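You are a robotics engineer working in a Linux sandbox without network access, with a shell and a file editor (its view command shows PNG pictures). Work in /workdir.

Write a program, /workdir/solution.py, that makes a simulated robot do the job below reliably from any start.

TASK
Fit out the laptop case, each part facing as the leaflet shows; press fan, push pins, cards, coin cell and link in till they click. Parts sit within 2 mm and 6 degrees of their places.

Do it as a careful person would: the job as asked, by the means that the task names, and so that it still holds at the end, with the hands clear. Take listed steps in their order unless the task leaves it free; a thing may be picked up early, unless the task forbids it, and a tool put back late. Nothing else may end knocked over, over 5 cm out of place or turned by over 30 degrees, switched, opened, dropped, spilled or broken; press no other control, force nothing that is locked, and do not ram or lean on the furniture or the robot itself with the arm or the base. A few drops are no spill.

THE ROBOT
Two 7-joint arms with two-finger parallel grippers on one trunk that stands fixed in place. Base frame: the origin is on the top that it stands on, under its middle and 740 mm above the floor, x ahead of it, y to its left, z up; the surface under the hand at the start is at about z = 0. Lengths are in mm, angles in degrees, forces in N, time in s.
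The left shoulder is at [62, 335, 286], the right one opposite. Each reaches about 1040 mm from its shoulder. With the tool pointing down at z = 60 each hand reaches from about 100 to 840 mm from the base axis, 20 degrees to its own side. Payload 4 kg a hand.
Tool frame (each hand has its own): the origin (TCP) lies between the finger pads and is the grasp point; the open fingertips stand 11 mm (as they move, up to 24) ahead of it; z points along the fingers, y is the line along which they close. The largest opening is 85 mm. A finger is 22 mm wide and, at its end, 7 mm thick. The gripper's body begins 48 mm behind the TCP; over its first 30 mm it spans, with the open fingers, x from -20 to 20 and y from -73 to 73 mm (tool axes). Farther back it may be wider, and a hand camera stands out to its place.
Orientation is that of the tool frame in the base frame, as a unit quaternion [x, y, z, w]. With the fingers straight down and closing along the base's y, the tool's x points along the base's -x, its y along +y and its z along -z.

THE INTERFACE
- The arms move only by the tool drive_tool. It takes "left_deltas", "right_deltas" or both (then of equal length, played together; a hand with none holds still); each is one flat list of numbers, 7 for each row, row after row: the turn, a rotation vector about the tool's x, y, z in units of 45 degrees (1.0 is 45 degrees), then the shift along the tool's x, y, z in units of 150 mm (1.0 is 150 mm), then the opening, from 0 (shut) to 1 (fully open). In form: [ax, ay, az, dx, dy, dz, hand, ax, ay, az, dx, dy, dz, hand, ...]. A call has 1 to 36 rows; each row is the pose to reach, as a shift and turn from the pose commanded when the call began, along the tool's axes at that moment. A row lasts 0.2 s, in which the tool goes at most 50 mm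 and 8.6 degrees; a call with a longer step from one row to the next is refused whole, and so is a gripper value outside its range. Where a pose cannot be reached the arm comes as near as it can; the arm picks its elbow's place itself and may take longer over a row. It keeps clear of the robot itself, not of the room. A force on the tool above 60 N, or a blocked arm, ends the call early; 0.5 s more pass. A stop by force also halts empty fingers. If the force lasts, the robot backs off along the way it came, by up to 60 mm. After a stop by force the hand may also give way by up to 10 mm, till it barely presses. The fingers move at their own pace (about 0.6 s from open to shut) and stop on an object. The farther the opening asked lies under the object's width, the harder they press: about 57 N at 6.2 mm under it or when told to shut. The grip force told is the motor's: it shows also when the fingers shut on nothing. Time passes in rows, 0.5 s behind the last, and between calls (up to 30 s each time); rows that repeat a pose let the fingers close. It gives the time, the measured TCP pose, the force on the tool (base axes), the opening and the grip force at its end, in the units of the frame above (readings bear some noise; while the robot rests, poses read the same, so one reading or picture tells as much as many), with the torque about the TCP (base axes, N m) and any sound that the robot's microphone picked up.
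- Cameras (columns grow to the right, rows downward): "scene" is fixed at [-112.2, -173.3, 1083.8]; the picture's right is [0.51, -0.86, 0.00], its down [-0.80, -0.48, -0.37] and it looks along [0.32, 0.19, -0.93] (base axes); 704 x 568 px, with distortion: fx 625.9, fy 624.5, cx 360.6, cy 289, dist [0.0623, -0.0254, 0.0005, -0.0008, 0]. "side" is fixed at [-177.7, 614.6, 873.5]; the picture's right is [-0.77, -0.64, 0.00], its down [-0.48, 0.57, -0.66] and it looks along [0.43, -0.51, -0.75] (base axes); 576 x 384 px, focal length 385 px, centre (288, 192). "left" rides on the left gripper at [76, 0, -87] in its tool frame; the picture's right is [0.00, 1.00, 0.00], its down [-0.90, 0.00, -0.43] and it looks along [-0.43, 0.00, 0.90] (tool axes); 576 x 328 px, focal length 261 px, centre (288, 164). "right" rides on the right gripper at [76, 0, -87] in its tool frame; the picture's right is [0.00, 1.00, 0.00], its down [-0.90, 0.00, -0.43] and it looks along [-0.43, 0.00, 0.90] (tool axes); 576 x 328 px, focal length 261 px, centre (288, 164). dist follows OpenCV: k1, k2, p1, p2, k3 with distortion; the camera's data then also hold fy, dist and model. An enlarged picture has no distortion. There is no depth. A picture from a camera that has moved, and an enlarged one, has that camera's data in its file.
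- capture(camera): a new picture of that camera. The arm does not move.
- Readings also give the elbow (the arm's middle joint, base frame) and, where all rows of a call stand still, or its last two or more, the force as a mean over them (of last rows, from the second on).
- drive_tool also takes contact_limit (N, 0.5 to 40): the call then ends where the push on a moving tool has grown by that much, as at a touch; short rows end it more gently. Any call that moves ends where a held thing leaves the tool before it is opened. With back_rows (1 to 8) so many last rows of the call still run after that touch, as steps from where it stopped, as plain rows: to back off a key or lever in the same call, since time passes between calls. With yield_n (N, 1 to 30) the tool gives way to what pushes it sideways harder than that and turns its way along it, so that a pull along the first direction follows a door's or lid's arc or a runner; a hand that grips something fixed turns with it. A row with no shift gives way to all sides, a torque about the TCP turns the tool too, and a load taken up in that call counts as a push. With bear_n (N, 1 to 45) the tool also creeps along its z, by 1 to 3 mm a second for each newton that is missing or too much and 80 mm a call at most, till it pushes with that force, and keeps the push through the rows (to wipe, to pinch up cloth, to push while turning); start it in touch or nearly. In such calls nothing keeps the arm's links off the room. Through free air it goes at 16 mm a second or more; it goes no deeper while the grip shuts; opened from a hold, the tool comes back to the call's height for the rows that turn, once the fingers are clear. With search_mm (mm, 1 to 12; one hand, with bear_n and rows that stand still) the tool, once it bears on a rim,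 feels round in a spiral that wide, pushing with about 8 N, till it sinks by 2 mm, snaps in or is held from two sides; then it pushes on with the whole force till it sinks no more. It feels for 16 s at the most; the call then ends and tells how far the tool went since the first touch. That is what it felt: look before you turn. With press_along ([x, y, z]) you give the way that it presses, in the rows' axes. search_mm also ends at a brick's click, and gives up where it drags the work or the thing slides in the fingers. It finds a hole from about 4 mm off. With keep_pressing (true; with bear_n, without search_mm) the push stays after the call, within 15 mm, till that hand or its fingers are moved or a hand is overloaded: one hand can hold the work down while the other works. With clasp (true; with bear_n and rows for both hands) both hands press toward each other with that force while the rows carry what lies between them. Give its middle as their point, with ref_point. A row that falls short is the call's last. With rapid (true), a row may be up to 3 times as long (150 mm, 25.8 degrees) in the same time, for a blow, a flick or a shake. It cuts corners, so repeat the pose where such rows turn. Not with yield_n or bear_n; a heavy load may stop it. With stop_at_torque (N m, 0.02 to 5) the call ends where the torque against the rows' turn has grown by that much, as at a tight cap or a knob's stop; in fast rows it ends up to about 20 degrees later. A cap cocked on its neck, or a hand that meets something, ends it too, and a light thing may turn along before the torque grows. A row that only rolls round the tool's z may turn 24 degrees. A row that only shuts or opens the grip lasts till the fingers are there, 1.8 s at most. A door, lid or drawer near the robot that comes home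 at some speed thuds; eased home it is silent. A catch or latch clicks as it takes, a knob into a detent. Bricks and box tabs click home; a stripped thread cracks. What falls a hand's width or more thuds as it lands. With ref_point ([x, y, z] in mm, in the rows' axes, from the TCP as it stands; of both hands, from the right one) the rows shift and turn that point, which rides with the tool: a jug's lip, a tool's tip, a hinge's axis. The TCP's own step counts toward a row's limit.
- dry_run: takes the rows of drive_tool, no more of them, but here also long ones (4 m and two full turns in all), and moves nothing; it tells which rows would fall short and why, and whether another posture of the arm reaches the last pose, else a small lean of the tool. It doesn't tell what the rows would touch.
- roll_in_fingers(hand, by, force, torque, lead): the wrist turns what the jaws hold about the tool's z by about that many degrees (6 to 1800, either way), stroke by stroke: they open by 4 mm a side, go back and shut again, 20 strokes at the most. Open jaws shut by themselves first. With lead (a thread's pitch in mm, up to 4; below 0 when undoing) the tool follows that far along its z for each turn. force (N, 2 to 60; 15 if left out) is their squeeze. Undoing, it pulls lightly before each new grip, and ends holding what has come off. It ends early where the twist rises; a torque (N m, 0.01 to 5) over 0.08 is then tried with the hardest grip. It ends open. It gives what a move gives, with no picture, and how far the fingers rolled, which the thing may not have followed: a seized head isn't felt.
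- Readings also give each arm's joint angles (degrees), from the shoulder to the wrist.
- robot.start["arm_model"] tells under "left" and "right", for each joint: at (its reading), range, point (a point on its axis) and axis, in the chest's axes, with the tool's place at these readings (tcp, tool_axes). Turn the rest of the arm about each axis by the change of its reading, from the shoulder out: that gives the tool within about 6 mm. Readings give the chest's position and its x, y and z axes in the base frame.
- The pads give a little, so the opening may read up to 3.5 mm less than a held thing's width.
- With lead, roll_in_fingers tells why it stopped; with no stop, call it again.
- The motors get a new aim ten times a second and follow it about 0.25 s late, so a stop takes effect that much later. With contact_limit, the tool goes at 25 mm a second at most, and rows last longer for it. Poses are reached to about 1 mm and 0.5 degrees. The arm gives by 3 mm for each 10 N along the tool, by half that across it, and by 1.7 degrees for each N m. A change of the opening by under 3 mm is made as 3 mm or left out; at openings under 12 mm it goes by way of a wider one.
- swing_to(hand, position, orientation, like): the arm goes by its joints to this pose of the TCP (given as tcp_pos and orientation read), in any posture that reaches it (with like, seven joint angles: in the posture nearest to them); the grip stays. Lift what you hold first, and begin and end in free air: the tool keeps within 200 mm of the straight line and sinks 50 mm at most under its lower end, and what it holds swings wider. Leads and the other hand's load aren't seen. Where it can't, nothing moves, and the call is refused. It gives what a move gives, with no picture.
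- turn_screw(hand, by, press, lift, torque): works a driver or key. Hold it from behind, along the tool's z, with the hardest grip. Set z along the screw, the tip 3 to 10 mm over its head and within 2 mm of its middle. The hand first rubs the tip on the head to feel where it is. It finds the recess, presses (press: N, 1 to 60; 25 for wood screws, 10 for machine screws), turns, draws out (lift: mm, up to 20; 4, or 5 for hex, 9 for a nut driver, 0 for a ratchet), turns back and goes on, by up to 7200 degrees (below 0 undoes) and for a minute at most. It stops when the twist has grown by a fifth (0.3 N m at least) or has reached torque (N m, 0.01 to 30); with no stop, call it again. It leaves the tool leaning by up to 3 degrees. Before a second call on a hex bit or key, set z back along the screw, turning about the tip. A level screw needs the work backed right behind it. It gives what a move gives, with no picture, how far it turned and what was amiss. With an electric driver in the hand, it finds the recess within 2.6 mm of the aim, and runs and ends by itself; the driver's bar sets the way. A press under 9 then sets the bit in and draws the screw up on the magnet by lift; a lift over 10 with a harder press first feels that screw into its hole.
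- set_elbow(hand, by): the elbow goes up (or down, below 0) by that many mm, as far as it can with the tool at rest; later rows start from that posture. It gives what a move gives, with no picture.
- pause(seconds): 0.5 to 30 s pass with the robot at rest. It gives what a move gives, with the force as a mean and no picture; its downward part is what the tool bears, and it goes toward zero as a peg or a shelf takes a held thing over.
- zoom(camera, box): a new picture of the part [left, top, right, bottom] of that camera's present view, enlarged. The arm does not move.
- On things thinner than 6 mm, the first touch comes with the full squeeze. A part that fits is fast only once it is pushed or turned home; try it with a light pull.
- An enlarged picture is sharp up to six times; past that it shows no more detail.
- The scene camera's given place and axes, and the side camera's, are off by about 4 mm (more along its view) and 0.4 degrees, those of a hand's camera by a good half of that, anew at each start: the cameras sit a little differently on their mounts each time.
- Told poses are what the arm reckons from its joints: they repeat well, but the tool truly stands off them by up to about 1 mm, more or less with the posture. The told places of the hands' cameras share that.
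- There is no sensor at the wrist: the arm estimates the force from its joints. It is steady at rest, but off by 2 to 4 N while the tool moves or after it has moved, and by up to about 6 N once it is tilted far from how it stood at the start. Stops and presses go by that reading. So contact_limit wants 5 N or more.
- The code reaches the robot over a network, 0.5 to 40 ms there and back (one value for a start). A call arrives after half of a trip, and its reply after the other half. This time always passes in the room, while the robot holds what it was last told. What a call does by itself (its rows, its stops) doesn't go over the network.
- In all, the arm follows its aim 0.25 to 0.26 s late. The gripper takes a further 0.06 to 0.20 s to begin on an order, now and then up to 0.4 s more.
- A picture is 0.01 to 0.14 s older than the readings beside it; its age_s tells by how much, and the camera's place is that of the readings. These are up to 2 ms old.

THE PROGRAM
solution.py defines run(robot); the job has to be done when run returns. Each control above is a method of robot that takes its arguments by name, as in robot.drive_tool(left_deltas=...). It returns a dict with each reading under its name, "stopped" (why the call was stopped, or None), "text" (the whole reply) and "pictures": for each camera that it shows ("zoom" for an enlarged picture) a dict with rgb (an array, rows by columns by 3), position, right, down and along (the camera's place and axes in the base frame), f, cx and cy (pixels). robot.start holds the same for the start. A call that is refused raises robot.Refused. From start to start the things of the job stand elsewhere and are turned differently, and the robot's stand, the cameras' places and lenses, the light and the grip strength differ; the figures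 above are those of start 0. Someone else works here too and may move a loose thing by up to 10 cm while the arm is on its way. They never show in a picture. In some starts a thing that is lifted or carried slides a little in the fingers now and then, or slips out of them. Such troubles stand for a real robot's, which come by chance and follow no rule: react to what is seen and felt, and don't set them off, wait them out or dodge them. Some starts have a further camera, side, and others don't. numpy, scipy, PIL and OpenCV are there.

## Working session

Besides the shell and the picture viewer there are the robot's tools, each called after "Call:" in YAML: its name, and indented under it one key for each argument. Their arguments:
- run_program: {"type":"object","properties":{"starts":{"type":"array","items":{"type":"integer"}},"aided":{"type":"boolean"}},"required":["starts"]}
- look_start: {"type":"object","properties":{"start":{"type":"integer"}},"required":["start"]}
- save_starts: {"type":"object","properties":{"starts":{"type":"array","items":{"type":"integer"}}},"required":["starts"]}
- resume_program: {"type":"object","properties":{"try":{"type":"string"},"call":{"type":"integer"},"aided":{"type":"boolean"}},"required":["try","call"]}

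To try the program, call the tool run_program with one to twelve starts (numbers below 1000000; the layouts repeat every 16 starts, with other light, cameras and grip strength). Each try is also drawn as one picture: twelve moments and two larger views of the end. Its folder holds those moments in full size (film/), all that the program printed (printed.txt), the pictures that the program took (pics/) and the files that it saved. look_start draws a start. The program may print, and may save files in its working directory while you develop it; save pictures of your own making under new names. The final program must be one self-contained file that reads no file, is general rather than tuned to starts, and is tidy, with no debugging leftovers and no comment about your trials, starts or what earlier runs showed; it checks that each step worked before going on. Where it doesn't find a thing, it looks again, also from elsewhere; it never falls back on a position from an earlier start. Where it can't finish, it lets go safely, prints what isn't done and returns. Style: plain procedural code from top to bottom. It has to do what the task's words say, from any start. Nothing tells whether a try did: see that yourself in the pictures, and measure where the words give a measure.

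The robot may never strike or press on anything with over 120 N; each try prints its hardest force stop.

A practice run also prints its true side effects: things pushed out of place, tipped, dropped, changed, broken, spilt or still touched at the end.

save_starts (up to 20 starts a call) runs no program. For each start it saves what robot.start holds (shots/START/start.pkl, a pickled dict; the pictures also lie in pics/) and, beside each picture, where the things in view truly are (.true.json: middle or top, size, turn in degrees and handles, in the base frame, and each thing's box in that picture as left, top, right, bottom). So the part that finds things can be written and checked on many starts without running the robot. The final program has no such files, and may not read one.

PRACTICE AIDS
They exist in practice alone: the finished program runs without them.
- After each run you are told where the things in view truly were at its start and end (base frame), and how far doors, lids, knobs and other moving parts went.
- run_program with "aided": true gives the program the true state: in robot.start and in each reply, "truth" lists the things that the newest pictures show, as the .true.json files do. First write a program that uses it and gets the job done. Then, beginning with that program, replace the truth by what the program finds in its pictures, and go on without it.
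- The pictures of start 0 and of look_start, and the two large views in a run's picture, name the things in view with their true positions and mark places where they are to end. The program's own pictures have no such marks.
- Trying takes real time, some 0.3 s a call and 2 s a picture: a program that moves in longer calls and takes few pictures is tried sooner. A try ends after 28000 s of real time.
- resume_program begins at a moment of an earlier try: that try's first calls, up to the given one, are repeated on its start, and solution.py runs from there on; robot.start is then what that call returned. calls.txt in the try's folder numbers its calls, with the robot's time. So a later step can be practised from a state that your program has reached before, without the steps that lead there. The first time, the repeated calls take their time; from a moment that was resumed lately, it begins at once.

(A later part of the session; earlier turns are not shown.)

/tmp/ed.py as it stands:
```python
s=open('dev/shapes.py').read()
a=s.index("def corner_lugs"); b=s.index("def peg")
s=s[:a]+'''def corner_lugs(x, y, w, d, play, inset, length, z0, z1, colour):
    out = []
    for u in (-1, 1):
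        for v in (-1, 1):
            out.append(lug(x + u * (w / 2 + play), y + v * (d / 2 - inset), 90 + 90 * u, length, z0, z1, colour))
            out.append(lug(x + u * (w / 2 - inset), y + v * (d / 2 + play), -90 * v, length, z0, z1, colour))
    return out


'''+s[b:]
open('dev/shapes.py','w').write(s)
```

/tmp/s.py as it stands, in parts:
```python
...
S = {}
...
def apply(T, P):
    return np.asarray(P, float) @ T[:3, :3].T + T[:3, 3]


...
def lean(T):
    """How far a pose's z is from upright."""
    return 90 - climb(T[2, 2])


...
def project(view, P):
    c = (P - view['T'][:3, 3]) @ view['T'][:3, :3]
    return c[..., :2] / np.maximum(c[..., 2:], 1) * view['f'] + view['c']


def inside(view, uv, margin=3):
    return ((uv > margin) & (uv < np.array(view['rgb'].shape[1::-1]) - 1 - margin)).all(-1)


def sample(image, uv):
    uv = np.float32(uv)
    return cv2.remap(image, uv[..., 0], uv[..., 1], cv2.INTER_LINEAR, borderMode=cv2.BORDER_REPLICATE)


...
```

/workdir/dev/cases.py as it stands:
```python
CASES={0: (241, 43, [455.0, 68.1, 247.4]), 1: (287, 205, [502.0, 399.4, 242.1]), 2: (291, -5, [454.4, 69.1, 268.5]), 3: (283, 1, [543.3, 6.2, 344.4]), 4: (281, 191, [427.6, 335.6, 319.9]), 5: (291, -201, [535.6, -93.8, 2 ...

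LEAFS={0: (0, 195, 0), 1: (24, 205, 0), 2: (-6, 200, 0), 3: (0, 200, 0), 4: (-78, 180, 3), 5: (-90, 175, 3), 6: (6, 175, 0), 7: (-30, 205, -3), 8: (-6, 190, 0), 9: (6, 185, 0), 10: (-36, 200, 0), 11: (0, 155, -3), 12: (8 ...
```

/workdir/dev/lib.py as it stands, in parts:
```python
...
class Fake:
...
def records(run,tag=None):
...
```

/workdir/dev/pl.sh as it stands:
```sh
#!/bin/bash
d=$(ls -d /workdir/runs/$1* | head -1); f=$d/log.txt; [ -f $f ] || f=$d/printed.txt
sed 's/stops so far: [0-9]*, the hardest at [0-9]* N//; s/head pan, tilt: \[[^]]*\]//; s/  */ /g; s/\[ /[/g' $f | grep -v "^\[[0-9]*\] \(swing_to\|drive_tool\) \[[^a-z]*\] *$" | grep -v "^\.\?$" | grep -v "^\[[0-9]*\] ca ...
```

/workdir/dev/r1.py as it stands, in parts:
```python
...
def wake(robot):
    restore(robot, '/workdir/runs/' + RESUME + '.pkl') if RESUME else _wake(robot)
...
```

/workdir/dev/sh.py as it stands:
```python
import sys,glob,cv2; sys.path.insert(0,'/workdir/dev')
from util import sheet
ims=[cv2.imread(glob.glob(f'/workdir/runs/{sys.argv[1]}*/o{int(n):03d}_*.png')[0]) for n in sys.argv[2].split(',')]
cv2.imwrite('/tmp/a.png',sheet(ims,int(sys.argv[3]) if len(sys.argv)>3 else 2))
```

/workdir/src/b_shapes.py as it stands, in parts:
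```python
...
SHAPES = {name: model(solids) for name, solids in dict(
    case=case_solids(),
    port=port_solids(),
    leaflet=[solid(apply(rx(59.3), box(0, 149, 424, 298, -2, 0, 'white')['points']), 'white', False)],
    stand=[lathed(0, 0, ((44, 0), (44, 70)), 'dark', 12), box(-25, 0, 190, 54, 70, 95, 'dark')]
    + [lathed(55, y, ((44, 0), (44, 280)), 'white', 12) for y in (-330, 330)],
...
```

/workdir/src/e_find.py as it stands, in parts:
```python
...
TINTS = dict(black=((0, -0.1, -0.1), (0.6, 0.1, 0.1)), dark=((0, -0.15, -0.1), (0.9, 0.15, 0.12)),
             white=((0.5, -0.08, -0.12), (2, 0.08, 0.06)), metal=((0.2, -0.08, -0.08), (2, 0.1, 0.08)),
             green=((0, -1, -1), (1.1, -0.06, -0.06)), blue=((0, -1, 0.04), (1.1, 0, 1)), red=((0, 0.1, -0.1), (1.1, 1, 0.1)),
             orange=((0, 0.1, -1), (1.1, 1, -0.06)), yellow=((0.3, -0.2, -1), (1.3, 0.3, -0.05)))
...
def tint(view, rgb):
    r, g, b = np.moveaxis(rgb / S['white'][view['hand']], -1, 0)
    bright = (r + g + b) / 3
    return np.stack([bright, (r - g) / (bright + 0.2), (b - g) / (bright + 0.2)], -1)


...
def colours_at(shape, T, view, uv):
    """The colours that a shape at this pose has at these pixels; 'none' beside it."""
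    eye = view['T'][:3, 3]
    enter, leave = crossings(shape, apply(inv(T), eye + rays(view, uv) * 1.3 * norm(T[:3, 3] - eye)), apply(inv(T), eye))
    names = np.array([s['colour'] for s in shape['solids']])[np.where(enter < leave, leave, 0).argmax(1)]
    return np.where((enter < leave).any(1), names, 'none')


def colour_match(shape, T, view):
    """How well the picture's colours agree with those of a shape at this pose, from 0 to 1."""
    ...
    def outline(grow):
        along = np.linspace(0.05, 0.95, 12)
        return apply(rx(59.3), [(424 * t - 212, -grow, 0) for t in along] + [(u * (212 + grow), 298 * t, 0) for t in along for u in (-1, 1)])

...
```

```bash
cd /workdir && cat dev/ed.py dev/mk.sh dev/st.sh dev/v28.py dev/v30.py dev/v31.py; ls dev; ls -d */ | head -30; ls tries 2>/dev/null | tail -30
```

```text
def sub(path, old, new):
    path='/workdir/'+path; s=open(path).read(); assert s.count(old)==1, (path, s.count(old), old); open(path,'w').write(s.replace(old,new))
def between(path, a, b, new):
    path='/workdir/'+path; s=open(path).read(); i=s.index(a); j=s.index(b,i+1) if b else len(s); open(path,'w').write(s[:i]+new+s[j:])
# usage: mk.sh "python settings" [extra]
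cd /workdir; (cat src/*.py dev/tail.py dev/r1.py ${2:+dev/$2.py}; echo "ONLY=range(17); TRIES=6; DROPS=[]; SEED=0; RESUME=None; BUDGET=2200"; echo "$1") > solution.py; python3 -c "import solution"
# st.sh RUN step [maxlines]
bash /workdir/dev/pl.sh $1 175 | sed 's/np.float64//g; s/np.False_/F/; s/np.True_/T/; s/array//; s/rise 0.0 spread 8.0//' | awk -v k=$2 '/======/{p=($3==k)} p' | grep -v "RIVAL\|refused\|changes" | head -${3:-40}
exec(open('/workdir/dev/lib.py').read())
wake(Fake(0)); pins=sys.argv[1]=='pin'; N=0
for run in sys.argv[2:]:
  for r in records(run,['locate']):
    S['white']=r['white']; V=r['views']; name=r['name']; s0,T=r['r']
    if (name=='pin')!=pins or (not pins and not 0.5<s0<0.68): continue
    s,U=locate(dict(name=name,T=r['T'],eye=r['seen'],fallen=True),V); N+=1
    d=np.r_[U[:3,3]-T[:3,3], np.degrees(np.arccos(np.clip(U[:3,0 if pins else 2]@T[:3,0 if pins else 2],-1,1)))]
    if abs(s-s0)>.04 or norm(d/(1,1,1,4))>1.5: print(run,r['n'],name,f'{s0:.2f} -> {s:.2f}',d,flush=True)
print(N)
exec(open('/workdir/dev/lib.py').read())
wake(Fake(0))
def thing_of(r, fallen=True): return dict(name=r['name'],T=r['T'],eye=r['seen'],fallen=fallen,looks=[],views=r['views'],score=1)
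ims=[]
for spec in sys.argv[1:]:
  run,ns=spec.split(':'); ns=[int(n) for n in ns.split(',')]
  for r in records(run,['locate']):
    if r['n'] not in ns: continue
    S['white']=r['white']; V=r['views']; name=r['name']; s0,T=r['r']; t0=time.time()
    s,U=locate(thing_of(r),V)
    print(run,r['n'],name,f'{s0:.2f} -> {s:.2f}',U[:3,3],'yaw',round(heading(U[:,0])),'lean',round(lean(U)),f'{time.time()-t0:.1f}s',flush=True)
    ims+= [draw(v,[(SHAPES[name],U)]) for v in V]
rows=[np.hstack(ims[i:i+4]+[np.zeros_like(ims[0])]*(4-len(ims[i:i+4]))) for i in range(0,len(ims),4)]
cv2.imwrite('/tmp/a.png',cv2.resize(np.vstack(rows),None,fx=.8,fy=.8,interpolation=cv2.INTER_AREA)[...,::-1])
exec(open('/workdir/dev/lib.py').read())
def desc(p): return None if p is None else {k:(np.round(v,1) if isinstance(v,(float,np.floating)) else v) for k,v in p.items() if k in('hand','cost','kind','rise','spread','left','width','spare','true')}
for spec in sys.argv[1:]:
    run,k,n=spec.split(':'); k=int(k)
    r=[r for r in records(run,['locate']) if r['n']==int(n)][0]
    load_state(f'{run}/state_{k}'); S['things']=[dict(t,fallen=True) for t in S['things'] if t['name']!=r['name']]; S['missed']=[]; S['barred']=[]
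    th=dict(name=r['name'],T=r['T'],eye=r['seen'],fallen=True,looks=[],views=r['views'],score=1)
    s,T=locate(th,r['views']); th['T']=tidied(r['name'],T); print(spec,s,possible(r['name'],T,s),T[:3,3],round(lean(T)))
    t0=time.time(); G=list(free_grips(r['name'],th['T'])); print(' free',len(G),round(time.time()-t0,1))
    for i in range(3):
        t0=time.time(); p=plan_for(k,th); print('  ',desc(p),p and round(180-lean(th['T']@p['grip'])),p and p.get('rest',np.eye(4))[:2,3],round(time.time()-t0,1),flush=True)
        if p: S['missed'].append(p['kind'])
        else: break
ba.py
ba2.py
base.py
c1.py
cal.py
case_ba.pkl
cases.py
drops.pkl
e1.py
e2.py
e3.py
e4.py
e5.py
e6.py
e7.py
e8.py
e9.py
ed.py
edges.py
final_1.py
final_2.py
kin.py
lib.py
mk.py
mk.sh
models.py
p1.py
p2.py
p3.py
p4.py
parts.py
parts0.py
parts_006_start1.pkl
parts_006_start5.pkl
pics.py
pl.sh
pv.py
q.sh
r1.py
r2.py
r3.py
rp.py
see.py
sh.py
shapes.py
src_2
st.sh
t1.py
t2.py
t3.py
tail.py
util.py
v1.py
v10.py
v11.py
v12.py
v13.py
v14.py
v15.py
v16.py
v17.py
v18.py
v19.py
v2.py
v20.py
v21.py
v22.py
v23.py
v24.py
v25.py
v26.py
v27.py
v28.py
v29.py
v3.py
v30.py
v31.py
v32.py
v33.py
v4.py
v5.py
v6.py
v7.py
v8.py
v9.py
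x1.py
zs.py
dev/
pics/
runs/
shots/
src/
start0/
```

```bash
cd /workdir && ls runs | tail -30; cat dev/lib.py dev/r2.py dev/r1.py | head -220
```

```text
034_start51
034_start54
035_start103
035_start104
035_start105
035_start107
035_start113
036_start104
037_start104
038_start120
038_start61
039_start200
039_start201
039_start202
039_start203
039_start204
040_start16
040_start202
040_start203
040_start29
040_start6
040_start7
041_start200
041_start6
042_start12
042_start202
042_start203
042_start7
042_start8
042_start9
import glob, json, pickle, time, sys
sys.path.insert(0,'/workdir/dev')
exec(''.join(open(f).read() for f in sorted(glob.glob('/workdir/src/*.py'))))
from util import show, sheet
np.set_printoptions(precision=2,suppress=True,linewidth=170)
class Fake:
    class Refused(Exception): pass
    def __init__(s,k): s.start=pickle.load(open(f'/workdir/shots/{k}/start.pkl','rb')) if isinstance(k,int) else k
def truth(k):
    out={}
    for f in glob.glob(f'/workdir/shots/{k}/pics/*.true.json'):
        for t in json.load(open(f))['things']: out[(t['name'],tuple(t['centre']))]=t
    return list(out.values())
def draw(view,items,scale=1,gain=1.0):
    im=cv2.resize(np.clip(view['rgb']*gain,0,255).astype(np.uint8),None,fx=scale,fy=scale,interpolation=cv2.INTER_CUBIC)
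    for shape,T in items:
        p,a=seen_points(shape,T,view,2500)
        if len(p)==0: continue
        P=apply(T,p); n,off,w=find_edges(view,P,a@T[:3,:3].T,1.5)
        for (u,v),f,ww in zip((project(view,P)+.5)*scale-.5,off,w):
            im[int(round(v)),int(round(u))]=(0,255,0) if abs(f)<1 and ww>.25 else (255,0,255)
    return im
exec(open('/workdir/dev/cases.py').read())
def fake_act(name,**a):
    now=dict(S['now'],stopped=None,text='')
    def put(h,T,q):
        now[h+'_tcp_pos']=T[:3,3].tolist(); now[h+'_orientation']=Rotation.from_matrix(T[:3,:3]).as_quat().tolist(); now[h+'_joint angles']=list(q)
    if name=='swing_to':
        put(a['hand'],frame(Rotation.from_quat(a['orientation']).as_matrix(),a['position']),a['like']); now['clock']+=1
    if name=='drive_tool':
        h='left' if 'left_deltas' in a else 'right'; r=np.array(a[h+'_deltas'][-7:]); T=tool(h)@nudge(np.r_[r[3:6]*150,r[:3]*45]); q=posture(h,T)
        put(h,T,joints(h) if q is None else q); now[h+'_opening']=r[6]*85
    if name=='zoom': now['pictures']={'zoom':dict(rgb=np.zeros((328,576,3)),right=[1,0,0],down=[0,1,0],along=[0,0,1],position=[0,0,0],f=1,cx=0,cy=0)}
    S['now']=now; return now
def logged(run):
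    log,start=pickle.load(open(f'/workdir/runs/{run}/log.pkl','rb')); wake(Fake(start)); return log
def view_of(l):
    S['now']=l['now']; return make_view(l['hand'],l['pic'])
NAMES={'blue touchpad board':'touchpad','long battery pack':'battery','laptop speaker':'speaker','lid hinge':'hinge','copper heat sink':'sink','green port board':'port','cooling fan':'fan','push pin':'pin','green memory module':'memory','red storage card':'storage','coin cell':'coin','radio card':'radio','orange link connector':'link'}
def true_pose(t):
    n=NAMES[t['name']]; P=SHAPES[n]['points']; mid=(P.min(0)+P.max(0))/2
    R=rz(t['yaw'])
    if n=='pin': R=R@ry(t['tilt']-90)
    T=shift(*t['centre'])@R@shift(*-mid)
    if n not in('pin','sink'): T[2,3]=13
    return n,T
def layout(k):
    out=[]
    for kk in range(k%16,48,16):
        for t in (truth(kk) if os.path.isdir(f'/workdir/shots/{kk}') else []):
            if t['name'] not in NAMES: continue
            n,T=true_pose(t)
            if not any(m==n and norm(T[:2,3]-U[:2,3])<5 for m,U in out): out.append((n,T))
    return out
import os
def records(run,tag=None):
    out=[]
    for r in pickle.load(open(f'/workdir/runs/{run}/log.pkl','rb')):
        if tag and r['tag'] not in tag: continue
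        for v in r['views']:
            v['rgb']=np.float32(v['rgb'] if v['rgb'].ndim==3 else cv2.imdecode(v['rgb'],1)); v.setdefault('changed',np.ones(v['rgb'].shape[:2],np.float32))
            v['blockers']=[(SHAPES[n] if n!='fingers' else model(finger_solids(v.get('width',v['opening']))),T) for n,T in v['blockers']]
        out.append(r)
    return out
def unpack(x):
    if isinstance(x, str) and x.startswith('@'): return SHAPES[x[1:]]
    if isinstance(x, dict): return {k: (np.float32(v) if k == 'rgb' else unpack(v)) for k, v in x.items()}
    if isinstance(x, (list, tuple)): return type(x)(unpack(v) for v in x)
    return x
def load_state(p):
    S.clear(); S.update(unpack(pickle.load(open(f'/workdir/runs/{p}.pkl','rb'))[1])); S['robot']=Fake(0)
FLIP = {}
_plan_for = plan_for
def plan_for(k, thing):
    S['kk'] = k
    if k not in FLIP: return _plan_for(k, thing)
    name = thing['name']; R = FLIP[k]; rest0 = raised(R, -lowest(name, R)); cands = []
    for way in free_grips(name, thing['T']):
        left = min((l for l, _ in put_poses(name, rest0, way['grip'], way['width'])), default=180)
        cands.append(dict(way, cost=way['cost'] + 2 * toppling(left), left=left))
    ups = list(islice((l for w in ranked(cands) for l in lifts(thing, w)), 6))
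    for spot, lift, yaw in product(free_spots(size_of(name) / 2 + 50, thing['T'][:3, 3])[:40], ups, range(0, 360, 45)):
        rest = shift(*spot) @ rz(yaw) @ rest0
        for left, T in islice(put_poses(name, rest, lift['grip'], lift['width']), 1):
            if left < 80 and workable(lift['hand'], T, lift['width'], load_of(name, lift['grip']), 15): return dict(lift, rest=rest, left=left)
    say('DROP cannot flip'); FLIP.pop(k); return _plan_for(k, thing)
_lay = lay_down
def lay_down(plan):
    _lay(plan)
    if S['kk'] in FLIP:
        FLIP.pop(S['kk']); thing = S['things'][-1]; forget(thing); say('DROP flipped'); search(thing['name'], plan['rest'][:3, 3]); raise Failed('practice flip')
_fail = [0]
_choose = choose
def choose(k):
    t = S['now']['clock']
    if S.setdefault('t0', {}).setdefault(k, t) < t - STEPTIME: raise Failed('step time is up')
    return _choose(k)
_survey = survey
def survey(jitter=0.0):
    if jitter and S['t0'][S['kk']] < S['now']['clock'] - STEPTIME: raise Failed('step time is up')
    return _survey(jitter)
STEPTIME = 450
_do_step, _set_in, _run, _set_up = do_step, set_in, run, set_up
DROPPED = set()
DROPAT = {}
def set_in(k, seat):
    if DROPAT.get(k):
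        x, y, yaw = DROPAT[k].pop(0); load = S['load']; hand = load['hand']
        T = S['case'] @ shift(x, y, 33 - SHAPES[load['name']]['points'][:, 2].min()) @ rz(yaw) @ load['grip']
        travel(hand, T, load_of(load['name'], load['grip'])); set_fingers(hand, load['width'] + 10)
        say('DROP at', x, y, yaw); raise Failed('practice drop')
    if k in DROPS and k not in DROPPED:
        DROPPED.add(k); load = S['load']; hand = load['hand']; rng = np.random.default_rng(k + SEED + int(abs(S['case'][0, 3]) * 1000))
        B = S['case'] @ seat @ load['grip']
        for _ in range(30):
            f = rng.uniform(0.1, 1.0); way = (tool(hand) - B)[:3, 3] * (1, 1, 0); L = load_of(load['name'], load['grip'])
            T = raised(lifted(hand, shift(*f * way) @ (B if rng.random() < .5 else frame(tool(hand)[:3, :3], B[:3, 3])), L), rng.uniform(0, 12)); v = -unit(way) * rng.uniform(0, 28)
            if workable(hand, T, load['width'], L) and workable(hand, shift(*3 * v) @ T, load['width'], L): break
        travel(hand, T, L); A = aim(hand); g0, g1 = S['grip'][hand], min((load['width'] + 10) / 85, 1)
        rows = [float(x) for j in (1, 2, 3, 3) for d in [gap(A, shift(*j * v) @ A)] for x in (0, 0, 0, *d[:3] / 150, g1)]
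        act('drive_tool', **{hand + '_deltas': rows}); S['grip'][hand] = g1; note_aim(hand, shift(*3 * v) @ A); set_fingers(hand, load['width'] + 10)
        say('DROP at', (inv(S['case']) @ T @ inv(load['grip']))[:3, 3].round()); raise Failed('practice drop')
    return _set_in(k, seat)
def do_step(k, seated=False):
    if k not in ONLY: return True
    if RESUME and k in S['placed'] and not seated: return True
    say('======', k, STEPS[k][0]); dump(f'{k}b' if seated else k); r = _do_step(k, seated)
    if not r: say('GAVE UP', k); tried(lambda: put_away(k), 2)
    return True
def tried(action, times):
    for _ in range(min(times, TRIES)):
        try: action(); return True
        except Failed as e: say('failed:', e)
    return False
def set_up():
    if not RESUME: _set_up(); say('case', pose6(S['case']), 'leaflet', gap(S['case'], S['leaflet']))
_wake = wake
def wake(robot):
    restore(robot, '/workdir/runs/' + RESUME + '.pkl') if RESUME else _wake(robot)
_sf=set_fingers
def set_fingers(hand,width):
    o=opening(hand); _sf(hand,width); S['lastgrip']=(round(width,1),opening(hand),S['now'][hand+'_gripper_force'],force(hand).round(1).tolist()) if width<o else S.get('lastgrip')
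_pick=pick
def pick(thing,plan):
    try: _pick(thing,plan)
    except Failed as e: say('pick failed grip',plan['width'],S.get('lastgrip')); raise
WEAK, MISS = {}, {}
_line_up, _push = line_up, push
def line_up(k, seat):
    goal = _line_up(k, seat)
    if k in MISS:
        d = MISS.pop(k); say('DROP misplace', d); goal = shift(*S['case'][:3, :3] @ d) @ goal
        move(S['load']['hand'], hovering(goal), step=8); lower(S['load']['hand'], goal); let_go(LET_GO); raise Skip()
    return goal
class Skip(Exception): pass
_set_in2 = set_in
def set_in(k, seat):
    S['k'] = k
    try: _set_in2(k, seat)
    except Skip: pass
def push(hand, most):
    if WEAK.get(S.get('k')): WEAK[S['k']] -= 1; say('DROP weak press'); return
    _push(hand, most)
wrap('contest', lambda r, name, s, T, V: norm(gap(T, r[1])) > 2 and say('RIVAL', name, s, '->', r[0], gap(T, r[1]).round(1)))
wrap('to_hole', lambda r,*a: say('hole', r[:2]))
wrap('possible', lambda r,*a: r or say('failed impossible'))
wrap('astray', lambda r: say('astray', r))
def run(robot):
    try: _run(robot)
    except Exception: say(traceback.format_exc()); print(traceback.format_exc()[-500:])
    finish()
```

```bash
cd /workdir && bash dev/st.sh 042_start9 13 70; echo; bash dev/st.sh 042_start202 13 70
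```

```text
[2280] ====== 13 storage
[2303] locate 195 storage 0.92 [176.9 -79.1 14.4] yaw -79 lean 0.3 moved 1 TRUE(176,-78,15 yaw -79 tilt 0 z[13, 17])
[2303] PLAN right tilt 0 cost 0.69 (0, 0)  
[2307] lower short -0.23 lat [-0.56 -0.1 ] F [0.9, 2.0, 1.2] False
[2310] picked 22.1 16.8
[2314] DROP at [246. -96. 45.]
[2314] failed: practice drop
[2323] seek storage 0.29(190,-42,5)
[2341] seek storage 0.29(190,-42,5) 0.65(175,-82,7) 0.63(238,-75,9) 0.62(369,-56,8) 0.53(301,-63,9)
[2363] locate 199 storage 0.4 [180.7 -77.3 1.7] yaw 100 lean 153.0 moved 7 TRUE(190,-39,8 yaw -81 tilt 0 z[6, 10])
[2410] locate 201 storage 0.38 [231.6 -38.6 -3.3] yaw -80 lean 160.4 moved 37 TRUE(190,-39,8 yaw -81 tilt 0 z[6, 10])
[2439] locate 203 storage 0.54 [370.2 -43.9 15. ] yaw -79 lean 173.2 moved 12 TRUE(190,-39,8 yaw -81 tilt 0 z[6, 10])
[2439] PLAN left tilt 36 cost 27.88 (7, -2, F)  ('stage', ([85., 126.]), 53)
[2473] lower short 0.34 lat [-0.22 -0.09] F [1.2, 1.9, 1.0] False
[2476] pick failed grip 21.88 (17.4, 17.2, 0.1, [1.2, 1.9, 1.0])
[2476] failed: the grip did not take
[2484] locate 205 storage 0.6 [373.1 -69.3 29.8] yaw 101 lean 177.4 moved 26 TRUE(190,-39,8 yaw -81 tilt 0 z[6, 10])
[2525] locate 207 storage 0.54 [365.3 -36.6 14.6] yaw 101 lean 179.6 moved 34 TRUE(190,-39,8 yaw -81 tilt 0 z[6, 10])
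[2565] locate 209 storage 0.57 [370.1 -50.6 19.3] yaw 99 lean 171.8 moved 15 TRUE(190,-39,8 yaw -81 tilt 0 z[6, 10])
[2565] PLAN left tilt 45 cost 25.48 (7, 0, F)  ('stage', ([85., 126.]), 55)
[2598] lower short -0.44 lat [-0.09 0.15] F [0.6, 0.0, 0.0] False
[2601] pick failed grip 21.88 (17.4, 17.2, 0.0, [0.5, -0.1, 0.0])
[2601] failed: the grip did not take
[2609] locate 211 storage 0.46 [372.9 -57.3 17.8] yaw 101 lean 157.6 moved 8 TRUE(190,-39,8 yaw -81 tilt 0 z[6, 10])
[2660] seek storage 0.94(192,-42,16) 0.45(366,-45,20) 0.45(298,-40,3) 0.27(179,-82,32)
[2683] locate 214 storage 0.95 [190.3 -39.1 7. ] yaw -81 lean 1.6 moved 4 TRUE(190,-39,8 yaw -81 tilt 0 z[6, 10])
[2683] PLAN right tilt 0 cost 3.8 (0, -1) rise 1.0 spread 8.0 
[2687] lower short 0.39 lat [-0.08 -0.07] F [-1.9, 0.4, 4.0] False
[2690] picked 22.1 17.0
[2696] inhand 215 storage [0.06 0.05 0.22 -0.07 0.59 0.08] [0.9]
[2699] lower short 1.09 lat [-0.05 0.03] F [-0.8, 1.0, 2.2] False
[2708] CHECK 219 [0.27 1.84 2.55] [0.98 0.86] TRUE(273,192,20 yaw -90 tilt 2 z[16, 23])
[2717] lower short 1.35 lat [0.23 0.13] F [-1.4, 1.4, 2.2] False
[2739] press right False [-2 -1 8]@[0.2 0.2 1. ] [-4 -6 45]@[0.1 0.3 0. ] [-5 -8 48]@[0.1 0.3 0. ] [-4 -8 51]@[0.1 0.3 -0.1]
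[2744] CHECK 222 [0.43 1.65 2.71] [0.99 0.9 ] TRUE(273,192,20 yaw -90 tilt 2 z[16, 23])
[2750] lower short 1.46 lat [-0.14 0.48] F [-1.7, 0.3, 3.6] False
[2772] press right False [-2 1 7]@[0.1 0.7 1.3] [-4 -7 46]@[-0. 0.6 0.2] [-3 -7 49]@[-0. 0.6 0.2] [-3 -7 52]@[-0. 0.5 0.1]
[2777] CHECK 225 [0.54 1.71 2.63] [1. 0.92] TRUE(274,193,20 yaw -90 tilt 2 z[16, 23])
[2783] lower short 1.28 lat [0.07 0.06] F [-1.7, 1.6, 3.9] False
[2805] press right False [-2 0 8]@[0.1 0.1 1. ] [-4 -10 47]@[-0.3 -0.2 0.3] [-5 -10 50]@[-0.3 -0.2 0.3] [-5 -9 51]@[-0.4 -0.2 0.2]
[2810] CHECK 228 [0.31 1.82 2.66] [1. 0.91] TRUE(274,193,20 yaw -90 tilt 2 z[16, 23])
[2810] failed: the part is not home
[2816] locate 230 storage 0.9 [274.2 192. 19.9] yaw -90 lean 2.5 moved 0 TRUE(274,193,20 yaw -90 tilt 2 z[16, 23])
[2816] PLAN right tilt 3 cost 0.04 (0, 0)  
[2820] lower short -0.3 lat [-0.27 0.07] F [-1.0, 2.0, 1.1] False
[2823] picked 22.1 16.9
[2825] inhand 231 storage [-0.03 0.01 -0.02 -0.07 -0.45 -0.04] [0.79]
[2830] lower short 3.58 lat [0.45 -0.25] F [-1.9, -1.7, 6.8] False
[2831] inhand 233 storage [0.01 -0.01 -0.03 -0.02 0.04 -0. ] [0.79]
[2836] lower short 3.63 lat [0.56 0.96] F [-0.9, -1.1, 4.3] False
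[2837] inhand 235 storage [0.04 -0.02 0.02 -0.03 0.2 0.07] [0.82]
[2842] lower short 2.82 lat [-0. -0.52] F [-2.8, -3.4, 6.0] False
[2844] failed: the part did not go into its seat
[2851] lower short 0.43 lat [-0.21 0.38] F [0.6, 2.6, 0.1] False
[2859] locate 238 storage 0.8 [85. 149.8 1.6] yaw -45 lean 0.7 moved 1 TRUE(85,150,2 yaw -45 tilt 0 z[0, 4])
[2859] PLAN right tilt 0 cost 1.11 (0, 0) rise 1.0 spread 8.0 
[2863] lower short 0.64 lat [-0.1 0.14] F [-1.1, 0.8, 1.0] False
[2866] picked 22.1 16.4
[2870] inhand 239 storage [0.37 -0.01 0.07 -0.03 0.61 0.06] [0.87]
[2874] lower short 2.66 lat [0.14 0.1 ] F [-0.4, 0.3, 5.6] False
[2875] inhand 241 storage [0.08 0.02 0.14 -0.05 0.21 -0.04] [0.87]
[2878] inhand 243 storage [0.12 -0.02 0.11 -0.07 0.13 0.07] [0.83]
[2880] inhand 245 storage [0.05 0.01 0.13 -0.01 -0.19 -0.07] [0.83]
[2883] inhand 247 storage [0. -0. 0.08 -0.03 -0.12 0.07] [0.85]
[2888] lower short 2.85 lat [-0.88 0.05] F [-2.5, -2.1, 6.1] False
[2889] inhand 249 storage [0.03 0.01 0.11 0.02 0.97 -0.07] [0.85]
[2893] lower short 2.85 lat [-0.03 0.67] F [-0.1, 0.5, 4.3] False
[2894] failed: the part did not go into its seat
[2900] swing_to [95.8 155.26 59.65] [0.0, 0.5, 0.3] stopped (right hand): the held thing left the tool; the commanded pose is now the measured one
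[2900] failed: stopped on the way

[2291] ====== 13 storage
[2319] locate 200 storage 0.95 [244. -91.8 12.4] yaw -105 lean 0.2 moved 3 TRUE(244,-93,15 yaw -104 tilt 0 z[13, 17])
[2319] PLAN right tilt 0 cost 0.48 (0, 0)  
[2323] lower short -0.37 lat [-0.04 0.05] F [0.6, -1.2, 0.7] False
[2326] picked 22.0 18.7
[2330] DROP at [279. 10. 45.]
[2330] failed: practice drop
[2350] seek storage 0.85(222,-58,7) 0.63(369,-114,18) 0.46(309,-97,19) 0.42(247,-93,20)
[2367] locate 203 storage 0.81 [219.1 -58.7 10.5] yaw -105 lean 179.8 moved 3 TRUE(220,-58,8 yaw -105 tilt 180 z[6, 10])
[2367] PLAN right tilt 36 cost 38.97 (7, 1, F) rise 0.31 spread 8.0 ('stage', ([85., -139.]), 66)
[2372] lower short 0.4 lat [0.28 -0.48] F [0.2, -1.0, 4.6] False
[2375] picked 22.0 32.3
[2391] lower short 0.51 lat [-0.09 0.32] F [1.5, 1.2, -3.3] False
[2419] locate 205 storage 0.89 [86.6 -140.3 -0.5] yaw 135 lean 0.3 moved 2 TRUE(88,-140,2 yaw 135 tilt 0 z[0, 4])
[2431] locate 207 storage 0.86 [86.7 -140.8 -0.4] yaw 135 lean 0.6 moved 1 TRUE(88,-140,2 yaw 135 tilt 0 z[0, 4])
[2469] locate 209 storage 0.56 [365. -129.5 5.8] yaw -105 lean 140.5 moved 16 TRUE(88,-140,2 yaw 135 tilt 0 z[0, 4])
[2524] locate 211 storage 0.26 [363.3 -131.1 5.6] yaw 75 lean 143.8 moved 3 TRUE(88,-140,2 yaw 135 tilt 0 z[0, 4])
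[2570] seek storage 0.66(434,-145,34) 0.46(367,-107,2) 0.38(365,-271,8) 0.29(453,-152,19)
[2584] locate 214 storage 0.57 [437.6 -133.8 -5. ] yaw -105 lean 177.3 moved 12 TRUE(88,-140,2 yaw 135 tilt 0 z[0, 4])
[2622] locate 216 storage 0.55 [436.8 -136.6 1.9] yaw -105 lean 172.0 moved 3 TRUE(88,-140,2 yaw 135 tilt 0 z[0, 4])
[2673] locate 218 storage 0.28 [363.1 -131.7 5.8] yaw 75 lean 144.6 moved 25 TRUE(88,-140,2 yaw 135 tilt 0 z[0, 4])
[2708] locate 220 storage 0.44 [384.7 -274.7 11.5] yaw 165 lean 178.1 moved 20 TRUE(88,-140,2 yaw 135 tilt 0 z[0, 4])
[2755] locate 222 storage 0.58 [436.5 -142.2 25.3] yaw 73 lean 161.4 moved 19 TRUE(88,-140,2 yaw 135 tilt 0 z[0, 4])
[2800] locate 224 storage 0.5 [429.6 -161.5 -2.3] yaw -104 lean 178.2 moved 20 TRUE(88,-140,2 yaw 135 tilt 0 z[0, 4])
[2800] failed: no storage was found within reach
[2909] seek storage 0.67(90,-140,-1)
[2909] seek storage 0.67(90,-140,-1) 0.73(219,362,8) 0.48(436,-146,34) 0.58(124,119,4)
[2924] locate 226 storage 0.39 [216.8 366.3 1.6] yaw 0 lean 129.0 moved 5 TRUE(88,-140,2 yaw 135 tilt 0 z[0, 4])
[2962] seek storage 0.67(90,-140,-1)
[2980] seek storage 0.67(90,-140,-1) 0.32(245,-93,7)
[2991] seek storage 0.67(90,-140,-1) 0.32(245,-93,7)
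[3008] seek storage 0.67(90,-140,-1) 0.32(245,-93,7)
[3031] seek storage 0.67(90,-140,-1) 0.32(245,-93,7)
[3043] seek storage 0.67(90,-140,-1) 0.32(245,-93,7) 0.26(362,-128,8)
[3050] seek storage 0.67(90,-140,-1) 0.32(245,-93,7) 0.26(362,-128,8)
[3062] seek storage 0.67(90,-140,-1) 0.32(245,-93,7) 0.26(362,-128,8) 0.47(310,-95,7) 0.28(368,-130,7)
[3082] seek storage 0.67(90,-140,-1) 0.32(245,-93,7) 0.26(362,-128,8) 0.47(310,-95,7) 0.28(368,-130,7)
[3091] seek storage 0.67(90,-140,-1) 0.32(245,-93,7) 0.26(362,-128,8) 0.47(310,-95,7) 0.28(368,-130,7) 0.57(433,-148,34) 0.40(372,-259,33) 0.29(454,-152,19)
[3114] locate 238 storage 0.87 [86.5 -140.9 -0.6] yaw 135 lean 0.8 moved 3 TRUE(88,-140,2 yaw 135 tilt 0 z[0, 4])
[3124] locate 240 storage 0.86 [86.5 -140.9 -0.3] yaw 135 lean 0.6 moved 0 TRUE(88,-140,2 yaw 135 tilt 0 z[0, 4])
[3155] locate 242 storage 0.53 [431.6 -155.9 16.7] yaw -104 lean 164.4 moved 8 TRUE(88,-140,2 yaw 135 tilt 0 z[0, 4])
[3189] locate 244 storage 0.45 [433.4 -148.9 16.7] yaw -104 lean 163.0 moved 7 TRUE(88,-140,2 yaw 135 tilt 0 z[0, 4])
[3218] seek storage 0.40(433,-148,34) 0.48(371,-261,20) 0.33(369,-113,20)
[3231] seek storage 0.40(433,-148,34) 0.48(371,-261,20) 0.33(369,-113,20) 0.35(90,-140,1) 0.47(310,-95,6) 0.41(250,-91,6)
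[3251] seek storage 0.40(433,-148,34) 0.48(371,-261,20) 0.33(369,-113,20) 0.35(90,-140,1) 0.47(310,-95,6) 0.41(250,-91,6)
[3255] seek storage 0.40(433,-148,34) 0.48(371,-261,20) 0.33(369,-113,20) 0.35(90,-140,1) 0.47(310,-95,6) 0.41(250,-91,6)
[3273] seek storage 0.40(433,-148,34) 0.48(371,-261,20) 0.33(369,-113,20) 0.35(90,-140,1) 0.47(310,-95,6) 0.41(250,-91,6)
[3292] seek storage 0.40(433,-148,34) 0.48(371,-261,20) 0.33(369,-113,20) 0.35(90,-140,1) 0.47(310,-95,6) 0.41(250,-91,6)
[3317] seek storage 0.40(433,-148,34) 0.48(371,-261,20) 0.33(369,-113,20) 0.35(90,-140,1) 0.47(310,-95,6) 0.41(250,-91,6)
[3331] seek storage 0.40(433,-148,34) 0.48(371,-261,20) 0.33(369,-113,20) 0.35(90,-140,1) 0.47(310,-95,6) 0.41(250,-91,6)
[3334] seek storage 0.40(433,-148,34) 0.48(371,-261,20) 0.33(369,-113,20) 0.35(90,-140,1) 0.47(310,-95,6) 0.41(250,-91,6)
[3342] seek storage 0.40(433,-148,34) 0.48(371,-261,20) 0.33(369,-113,20) 0.35(90,-140,1) 0.47(310,-95,6) 0.41(250,-91,6)
[3360] locate 256 storage 0.51 [385.3 -266.3 13. ] yaw 166 lean 179.3 moved 15 TRUE(88,-140,2 yaw 135 tilt 0 z[0, 4])
[3392] locate 258 storage 0.61 [385.8 -266.9 18. ] yaw -15 lean 173.1 moved 3 TRUE(88,-140,2 yaw 135 tilt 0 z[0, 4])
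[3392] PLAN right tilt 36 cost 31.71 (7, -1, F)  ('stage', ([541., -67.]), 59)
[3419] lower short 0.09 lat [-0.36 -0.44] F [1.0, 1.5, -2.5] False
[3422] pick failed grip 21.88 (17.4, 18.0, 0.0, [1.0, 1.5, -2.4])
[3422] failed: the grip did not take
[3423] failed: step time is up
[3423] failed: step time is up
[3423] failed: step time is up
[3423] failed: step time is up
[3423] failed: step time is up
[3423] GAVE UP 13
[3778] ====== 13 storage
[3799] CHECK 293 None [0.09 0.21] TRUE(88,-140,2 yaw 135 tilt 0 z[0, 4])
[3799] failed: the part is not home
[3799] failed: step time is up
[3799] failed: step time is up
[3799] failed: step time is up
```

```bash
cd /workdir && python3 dev/sh.py 042_start9 199,203,205,214 4 2>&1 | tail -3
```

```text
(no output)
```

View /tmp/a.png

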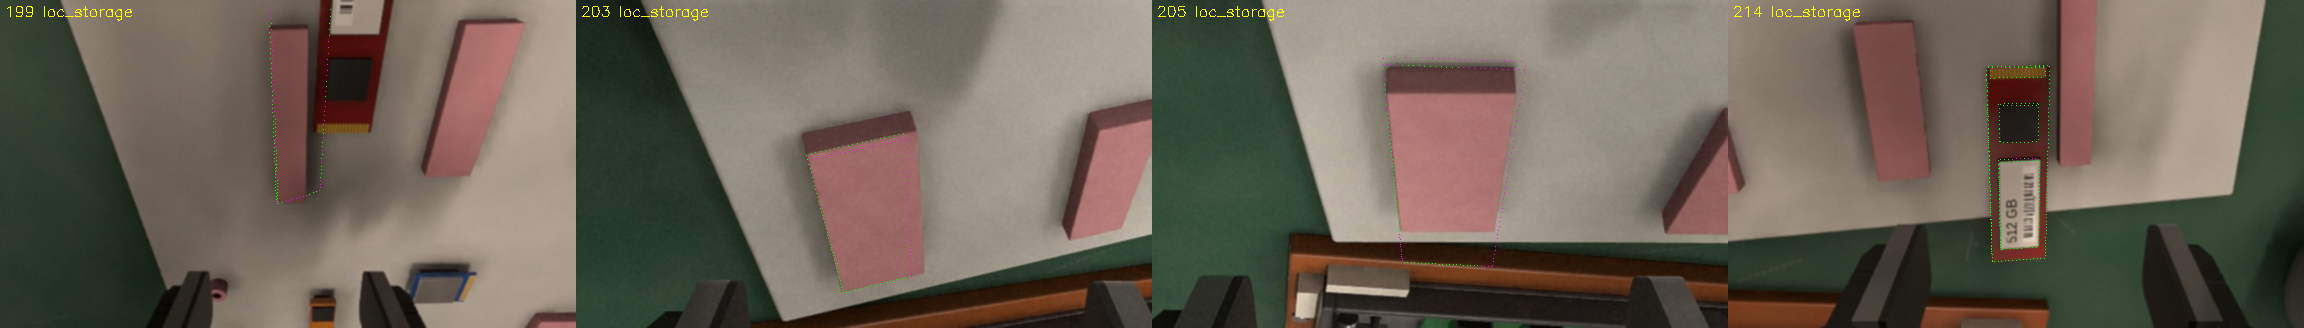

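```bash
cd /workdir && cat > dev/v34.py <<'E'
exec(open('/workdir/dev/lib.py').read())
wake(Fake(0))
def tints(name,T,view,colour):
    shape=SHAPES[name]; outline = project(view, apply(T, shape['points']))
    uv = np.mgrid[0:1:40j, 0:1:40j].reshape(2, -1).T * np.ptp(outline, axis=0) + outline.min(0)
    names, seen = colours_at(shape, T, view, uv), sample(view['rgb'], uv[None])[0]
    hit = inside(view, uv) & (names==colour)
    return tint(view,seen[hit])
name,colour=sys.argv[1:3]
for run in sys.argv[3:]:
  for r in records(run,['locate']):
    if r['name']!=name: continue
    S['white']=r['white']; s,T=r['r']
    if s<0.5: continue
    t=np.vstack([tints(name,T,v,colour) for v in r['views']])
    if len(t): print(run,r['n'],f'{s:.2f} lean {lean(T):4.0f}',np.percentile(t,20,axis=0),np.median(t,axis=0),np.percentile(t,80,axis=0))
E
python3 dev/v34.py storage red $(ls runs | grep -E '^0(36|37|38|40|41|42)')
```

```text
038_start120 183 0.79 lean    0 [ 0.25  0.47 -0.02] [ 0.35  0.57 -0.01] [0.43 0.66 0.  ]
038_start120 190 0.90 lean    0 [ 0.17  0.32 -0.04] [ 0.28  0.53 -0.03] [ 0.4   0.78 -0.01]
038_start120 192 0.90 lean    2 [ 0.2   0.23 -0.04] [ 0.44  0.36 -0.02] [ 0.65  0.65 -0.  ]
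038_start120 194 0.87 lean    2 [ 0.24  0.25 -0.04] [ 0.42  0.48 -0.02] [ 0.59  0.73 -0.01]
038_start61 211 0.63 lean    0 [ 0.22  0.21 -0.03] [ 0.43  0.31 -0.01] [ 0.54  0.55 -0.  ]
038_start61 220 0.90 lean    2 [ 0.24  0.25 -0.03] [ 0.36  0.46 -0.02] [ 0.7   0.66 -0.01]
040_start16 162 0.89 lean    2 [ 0.13  0.23 -0.04] [ 0.19  0.52 -0.02] [0.41 0.74 0.02]
040_start16 165 0.90 lean   16 [ 0.32  0.41 -0.02] [ 0.35  0.65 -0.01] [0.41 0.79 0.01]
040_start29 167 0.94 lean    1 [ 0.2   0.21 -0.03] [0.42 0.33 0.  ] [0.51 0.49 0.02]
040_start29 170 0.60 lean    3 [ 0.23  0.28 -0.03] [ 0.31  0.47 -0.01] [0.4  0.59 0.01]
040_start29 172 0.94 lean    1 [ 0.26  0.19 -0.03] [ 0.37  0.33 -0.  ] [0.67 0.71 0.02]
040_start6 190 0.94 lean    0 [ 0.27  0.25 -0.01] [0.38 0.37 0.02] [0.54 0.62 0.04]
040_start6 193 0.88 lean    0 [ 0.25  0.25 -0.01] [0.4  0.36 0.01] [0.68 0.54 0.04]
040_start6 195 0.90 lean    0 [ 0.23  0.38 -0.03] [ 0.28  0.67 -0.01] [0.37 0.77 0.01]
041_start200 207 0.78 lean    0 [ 0.24  0.45 -0.01] [0.34 0.57 0.  ] [0.4  0.67 0.01]
041_start6 206 0.66 lean    1 [ 0.28  0.43 -0.02] [ 0.36  0.61 -0.01] [0.51 0.74 0.01]
041_start6 209 0.81 lean    1 [ 0.25  0.51 -0.03] [ 0.3   0.65 -0.02] [ 0.34  0.73 -0.01]
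042_start12 196 0.92 lean    0 [ 0.15  0.16 -0.03] [0.34 0.23 0.01] [0.52 0.72 0.02]
042_start12 199 0.86 lean    1 [ 0.22  0.18 -0.02] [0.51 0.35 0.01] [0.89 0.69 0.02]
042_start202 200 0.95 lean    0 [ 0.27  0.26 -0.02] [ 0.35  0.39 -0.  ] [0.49 0.52 0.01]
042_start202 203 0.81 lean  180 [ 0.21  0.57 -0.04] [ 0.24  0.65 -0.02] [ 0.32  0.76 -0.01]
042_start202 205 0.89 lean    0 [ 0.27  0.28 -0.02] [ 0.39  0.46 -0.  ] [0.54 0.62 0.01]
042_start202 207 0.86 lean    1 [ 0.26  0.24 -0.02] [ 0.41  0.42 -0.  ] [0.78 0.55 0.01]
042_start202 209 0.56 lean  140 [0.4  0.23 0.02] [0.47 0.25 0.03] [0.61 0.26 0.04]
042_start202 214 0.57 lean  177 [0.55 0.25 0.04] [0.66 0.26 0.04] [0.8  0.27 0.05]
042_start202 216 0.55 lean  172 [0.55 0.25 0.03] [0.66 0.26 0.04] [0.73 0.27 0.05]
042_start202 222 0.58 lean  161 [0.73 0.25 0.04] [0.78 0.26 0.05] [0.83 0.26 0.05]
042_start202 224 0.50 lean  178 [0.45 0.24 0.03] [0.6  0.25 0.04] [0.77 0.26 0.05]
042_start202 238 0.87 lean    1 [ 0.26  0.25 -0.02] [ 0.38  0.41 -0.  ] [0.67 0.55 0.01]
042_start202 240 0.86 lean    1 [ 0.26  0.23 -0.02] [ 0.4  0.4 -0. ] [0.73 0.55 0.01]
042_start202 242 0.53 lean  164 [0.77 0.25 0.04] [0.83 0.25 0.05] [0.86 0.26 0.05]
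042_start202 256 0.51 lean  179 [0.72 0.25 0.04] [0.8  0.26 0.04] [0.84 0.26 0.05]
042_start202 258 0.61 lean  173 [0.74 0.25 0.04] [0.79 0.25 0.05] [0.82 0.26 0.05]
042_start203 207 0.90 lean    1 [ 0.26  0.19 -0.01] [0.45 0.38 0.02] [0.83 0.65 0.04]
042_start203 210 0.86 lean   11 [ 0.26  0.47 -0.02] [ 0.32  0.61 -0.  ] [0.37 0.67 0.01]
042_start7 223 0.83 lean    0 [ 0.22  0.26 -0.03] [ 0.27  0.46 -0.01] [0.7  0.65 0.04]
042_start7 225 0.97 lean    0 [ 0.2   0.2  -0.02] [0.39 0.29 0.02] [0.53 0.68 0.04]
042_start7 228 0.89 lean    0 [ 0.26  0.21 -0.01] [0.44 0.4  0.02] [0.79 0.59 0.04]
042_start7 230 0.91 lean    1 [ 0.24  0.28 -0.03] [0.43 0.39 0.01] [0.58 0.69 0.02]
042_start8 194 0.80 lean    0 [ 0.23  0.46 -0.02] [ 0.31  0.54 -0.01] [ 0.37  0.62 -0.  ]
042_start8 200 0.93 lean   22 [ 0.24  0.56 -0.04] [ 0.3   0.72 -0.03] [ 0.38  0.78 -0.02]
042_start8 202 0.90 lean   22 [ 0.35  0.28 -0.02] [ 0.52  0.63 -0.01] [0.65 0.76 0.02]
042_start9 195 0.92 lean    0 [ 0.19  0.28 -0.06] [ 0.23  0.71 -0.03] [ 0.47  0.85 -0.01]
042_start9 203 0.54 lean  173 [0.72 0.26 0.05] [0.74 0.27 0.06] [0.82 0.28 0.07]
042_start9 205 0.60 lean  177 [0.59 0.24 0.04] [0.74 0.26 0.06] [0.84 0.27 0.06]
042_start9 207 0.54 lean  180 [0.57 0.26 0.05] [0.66 0.26 0.06] [0.8  0.27 0.06]
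042_start9 209 0.57 lean  172 [0.73 0.26 0.06] [0.76 0.26 0.06] [0.79 0.27 0.07]
042_start9 214 0.95 lean    2 [ 0.23  0.31 -0.03] [ 0.33  0.41 -0.01] [ 0.39  0.63 -0.  ]
042_start9 230 0.90 lean    3 [ 0.21  0.31 -0.04] [ 0.34  0.48 -0.01] [0.49 0.76 0.  ]
042_start9 238 0.80 lean    1 [ 0.22  0.33 -0.04] [ 0.33  0.57 -0.03] [0.67 0.75 0.  ]
```

```bash
cd /workdir && cat > dev/v35.py <<'E'
exec(open('/workdir/dev/lib.py').read())
wake(Fake(0))
alts=[TINTS['red'],((0,0.3,-0.1),(1.1,1,0.1)),((0,0.35,-0.1),(1.1,1,0.1)),((0,0.1,-0.1),(1.1,1,0.0)),((0,0.2,-0.1),(0.5,1,0.0)),((0,0.28,-0.1),(1.1,1,0.01))]
name='storage'
for run in sys.argv[1:]:
  for r in records(run,['locate']):
    if r['name']!=name: continue
    S['white']=r['white']; s,T=r['r']
    if s<0.5: continue
    out=[]
    for a in alts:
        TINTS['red']=a; out.append(np.mean([colour_match(SHAPES[name],T,v) for v in r['views']]))
    print(run,r['n'],f'{s:.2f} lean {lean(T):4.0f}',np.array(out)/out[0]*s)
E
python3 dev/v35.py $(ls runs | grep -E '^0(38|40|41|42)')
```

```text
038_start120 183 0.79 lean    0 [0.79 0.78 0.78 0.79 0.79 0.79]
038_start120 190 0.90 lean    0 [0.9  0.86 0.85 0.89 0.86 0.86]
038_start120 192 0.90 lean    2 [0.9  0.73 0.68 0.9  0.76 0.76]
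038_start120 194 0.87 lean    2 [0.87 0.77 0.73 0.87 0.8  0.79]
038_start61 211 0.63 lean    0 [0.63 0.5  0.46 0.63 0.56 0.52]
038_start61 220 0.90 lean    2 [0.9  0.8  0.77 0.9  0.77 0.81]
040_start16 162 0.89 lean    2 [0.89 0.75 0.73 0.83 0.78 0.76]
040_start16 165 0.90 lean   16 [0.9  0.88 0.85 0.87 0.84 0.88]
040_start29 167 0.94 lean    1 [0.94 0.79 0.74 0.9  0.85 0.81]
040_start29 170 0.60 lean    3 [0.6  0.58 0.56 0.59 0.59 0.58]
040_start29 172 0.94 lean    1 [0.94 0.76 0.72 0.9  0.78 0.78]
040_start6 190 0.94 lean    0 [0.94 0.82 0.77 0.82 0.78 0.8 ]
040_start6 193 0.88 lean    0 [0.88 0.77 0.72 0.76 0.7  0.76]
040_start6 195 0.90 lean    0 [0.9  0.86 0.85 0.87 0.85 0.86]
041_start200 207 0.78 lean    0 [0.78 0.76 0.76 0.77 0.76 0.77]
041_start6 206 0.66 lean    1 [0.66 0.65 0.65 0.65 0.64 0.65]
041_start6 209 0.81 lean    1 [0.81 0.79 0.79 0.81 0.8  0.79]
042_start12 196 0.92 lean    0 [0.92 0.67 0.64 0.87 0.76 0.68]
042_start12 199 0.86 lean    1 [0.86 0.7  0.65 0.8  0.65 0.71]
042_start202 200 0.95 lean    0 [0.95 0.83 0.78 0.94 0.88 0.86]
042_start202 203 0.81 lean  180 [0.81 0.81 0.81 0.81 0.81 0.81]
042_start202 205 0.89 lean    0 [0.89 0.82 0.77 0.87 0.82 0.83]
042_start202 207 0.86 lean    1 [0.86 0.76 0.72 0.84 0.74 0.78]
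042_start202 209 0.56 lean  140 [0.56 0.17 0.   0.27 0.23 0.23]
042_start202 214 0.57 lean  177 [0.57 0.22 0.01 0.21 0.09 0.25]
042_start202 216 0.55 lean  172 [0.55 0.25 0.01 0.21 0.1  0.24]
042_start202 222 0.58 lean  161 [0.58 0.19 0.   0.16 0.02 0.19]
042_start202 224 0.50 lean  178 [0.5  0.12 0.   0.19 0.12 0.14]
042_start202 238 0.87 lean    1 [0.87 0.78 0.73 0.86 0.78 0.8 ]
042_start202 240 0.86 lean    1 [0.86 0.76 0.72 0.85 0.74 0.78]
042_start202 242 0.53 lean  164 [0.53 0.14 0.   0.15 0.02 0.15]
042_start202 256 0.51 lean  179 [0.51 0.18 0.   0.17 0.04 0.19]
042_start202 258 0.61 lean  173 [0.61 0.19 0.   0.19 0.05 0.18]
042_start203 207 0.90 lean    1 [0.9  0.74 0.7  0.76 0.68 0.73]
042_start203 210 0.86 lean   11 [0.86 0.82 0.81 0.85 0.84 0.83]
042_start7 223 0.83 lean    0 [0.83 0.74 0.71 0.73 0.69 0.72]
042_start7 225 0.97 lean    0 [0.97 0.73 0.67 0.81 0.75 0.73]
042_start7 228 0.89 lean    0 [0.89 0.74 0.7  0.74 0.68 0.72]
042_start7 230 0.91 lean    1 [0.91 0.82 0.75 0.85 0.77 0.83]
042_start8 194 0.80 lean    0 [0.8  0.78 0.76 0.79 0.79 0.78]
042_start8 200 0.93 lean   22 [0.93 0.92 0.92 0.93 0.92 0.92]
042_start8 202 0.90 lean   22 [0.9  0.82 0.81 0.86 0.77 0.82]
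042_start9 195 0.92 lean    0 [0.92 0.85 0.82 0.92 0.85 0.86]
042_start9 203 0.54 lean  173 [0.54 0.29 0.01 0.07 0.   0.11]
042_start9 205 0.60 lean  177 [0.6  0.26 0.01 0.09 0.03 0.12]
042_start9 207 0.54 lean  180 [0.54 0.25 0.01 0.09 0.04 0.13]
042_start9 209 0.57 lean  172 [0.57 0.29 0.01 0.06 0.   0.11]
042_start9 214 0.95 lean    2 [0.95 0.89 0.85 0.94 0.93 0.91]
042_start9 230 0.90 lean    3 [0.9  0.86 0.8  0.9  0.87 0.87]
042_start9 238 0.80 lean    1 [0.8  0.77 0.73 0.8  0.67 0.78]
```

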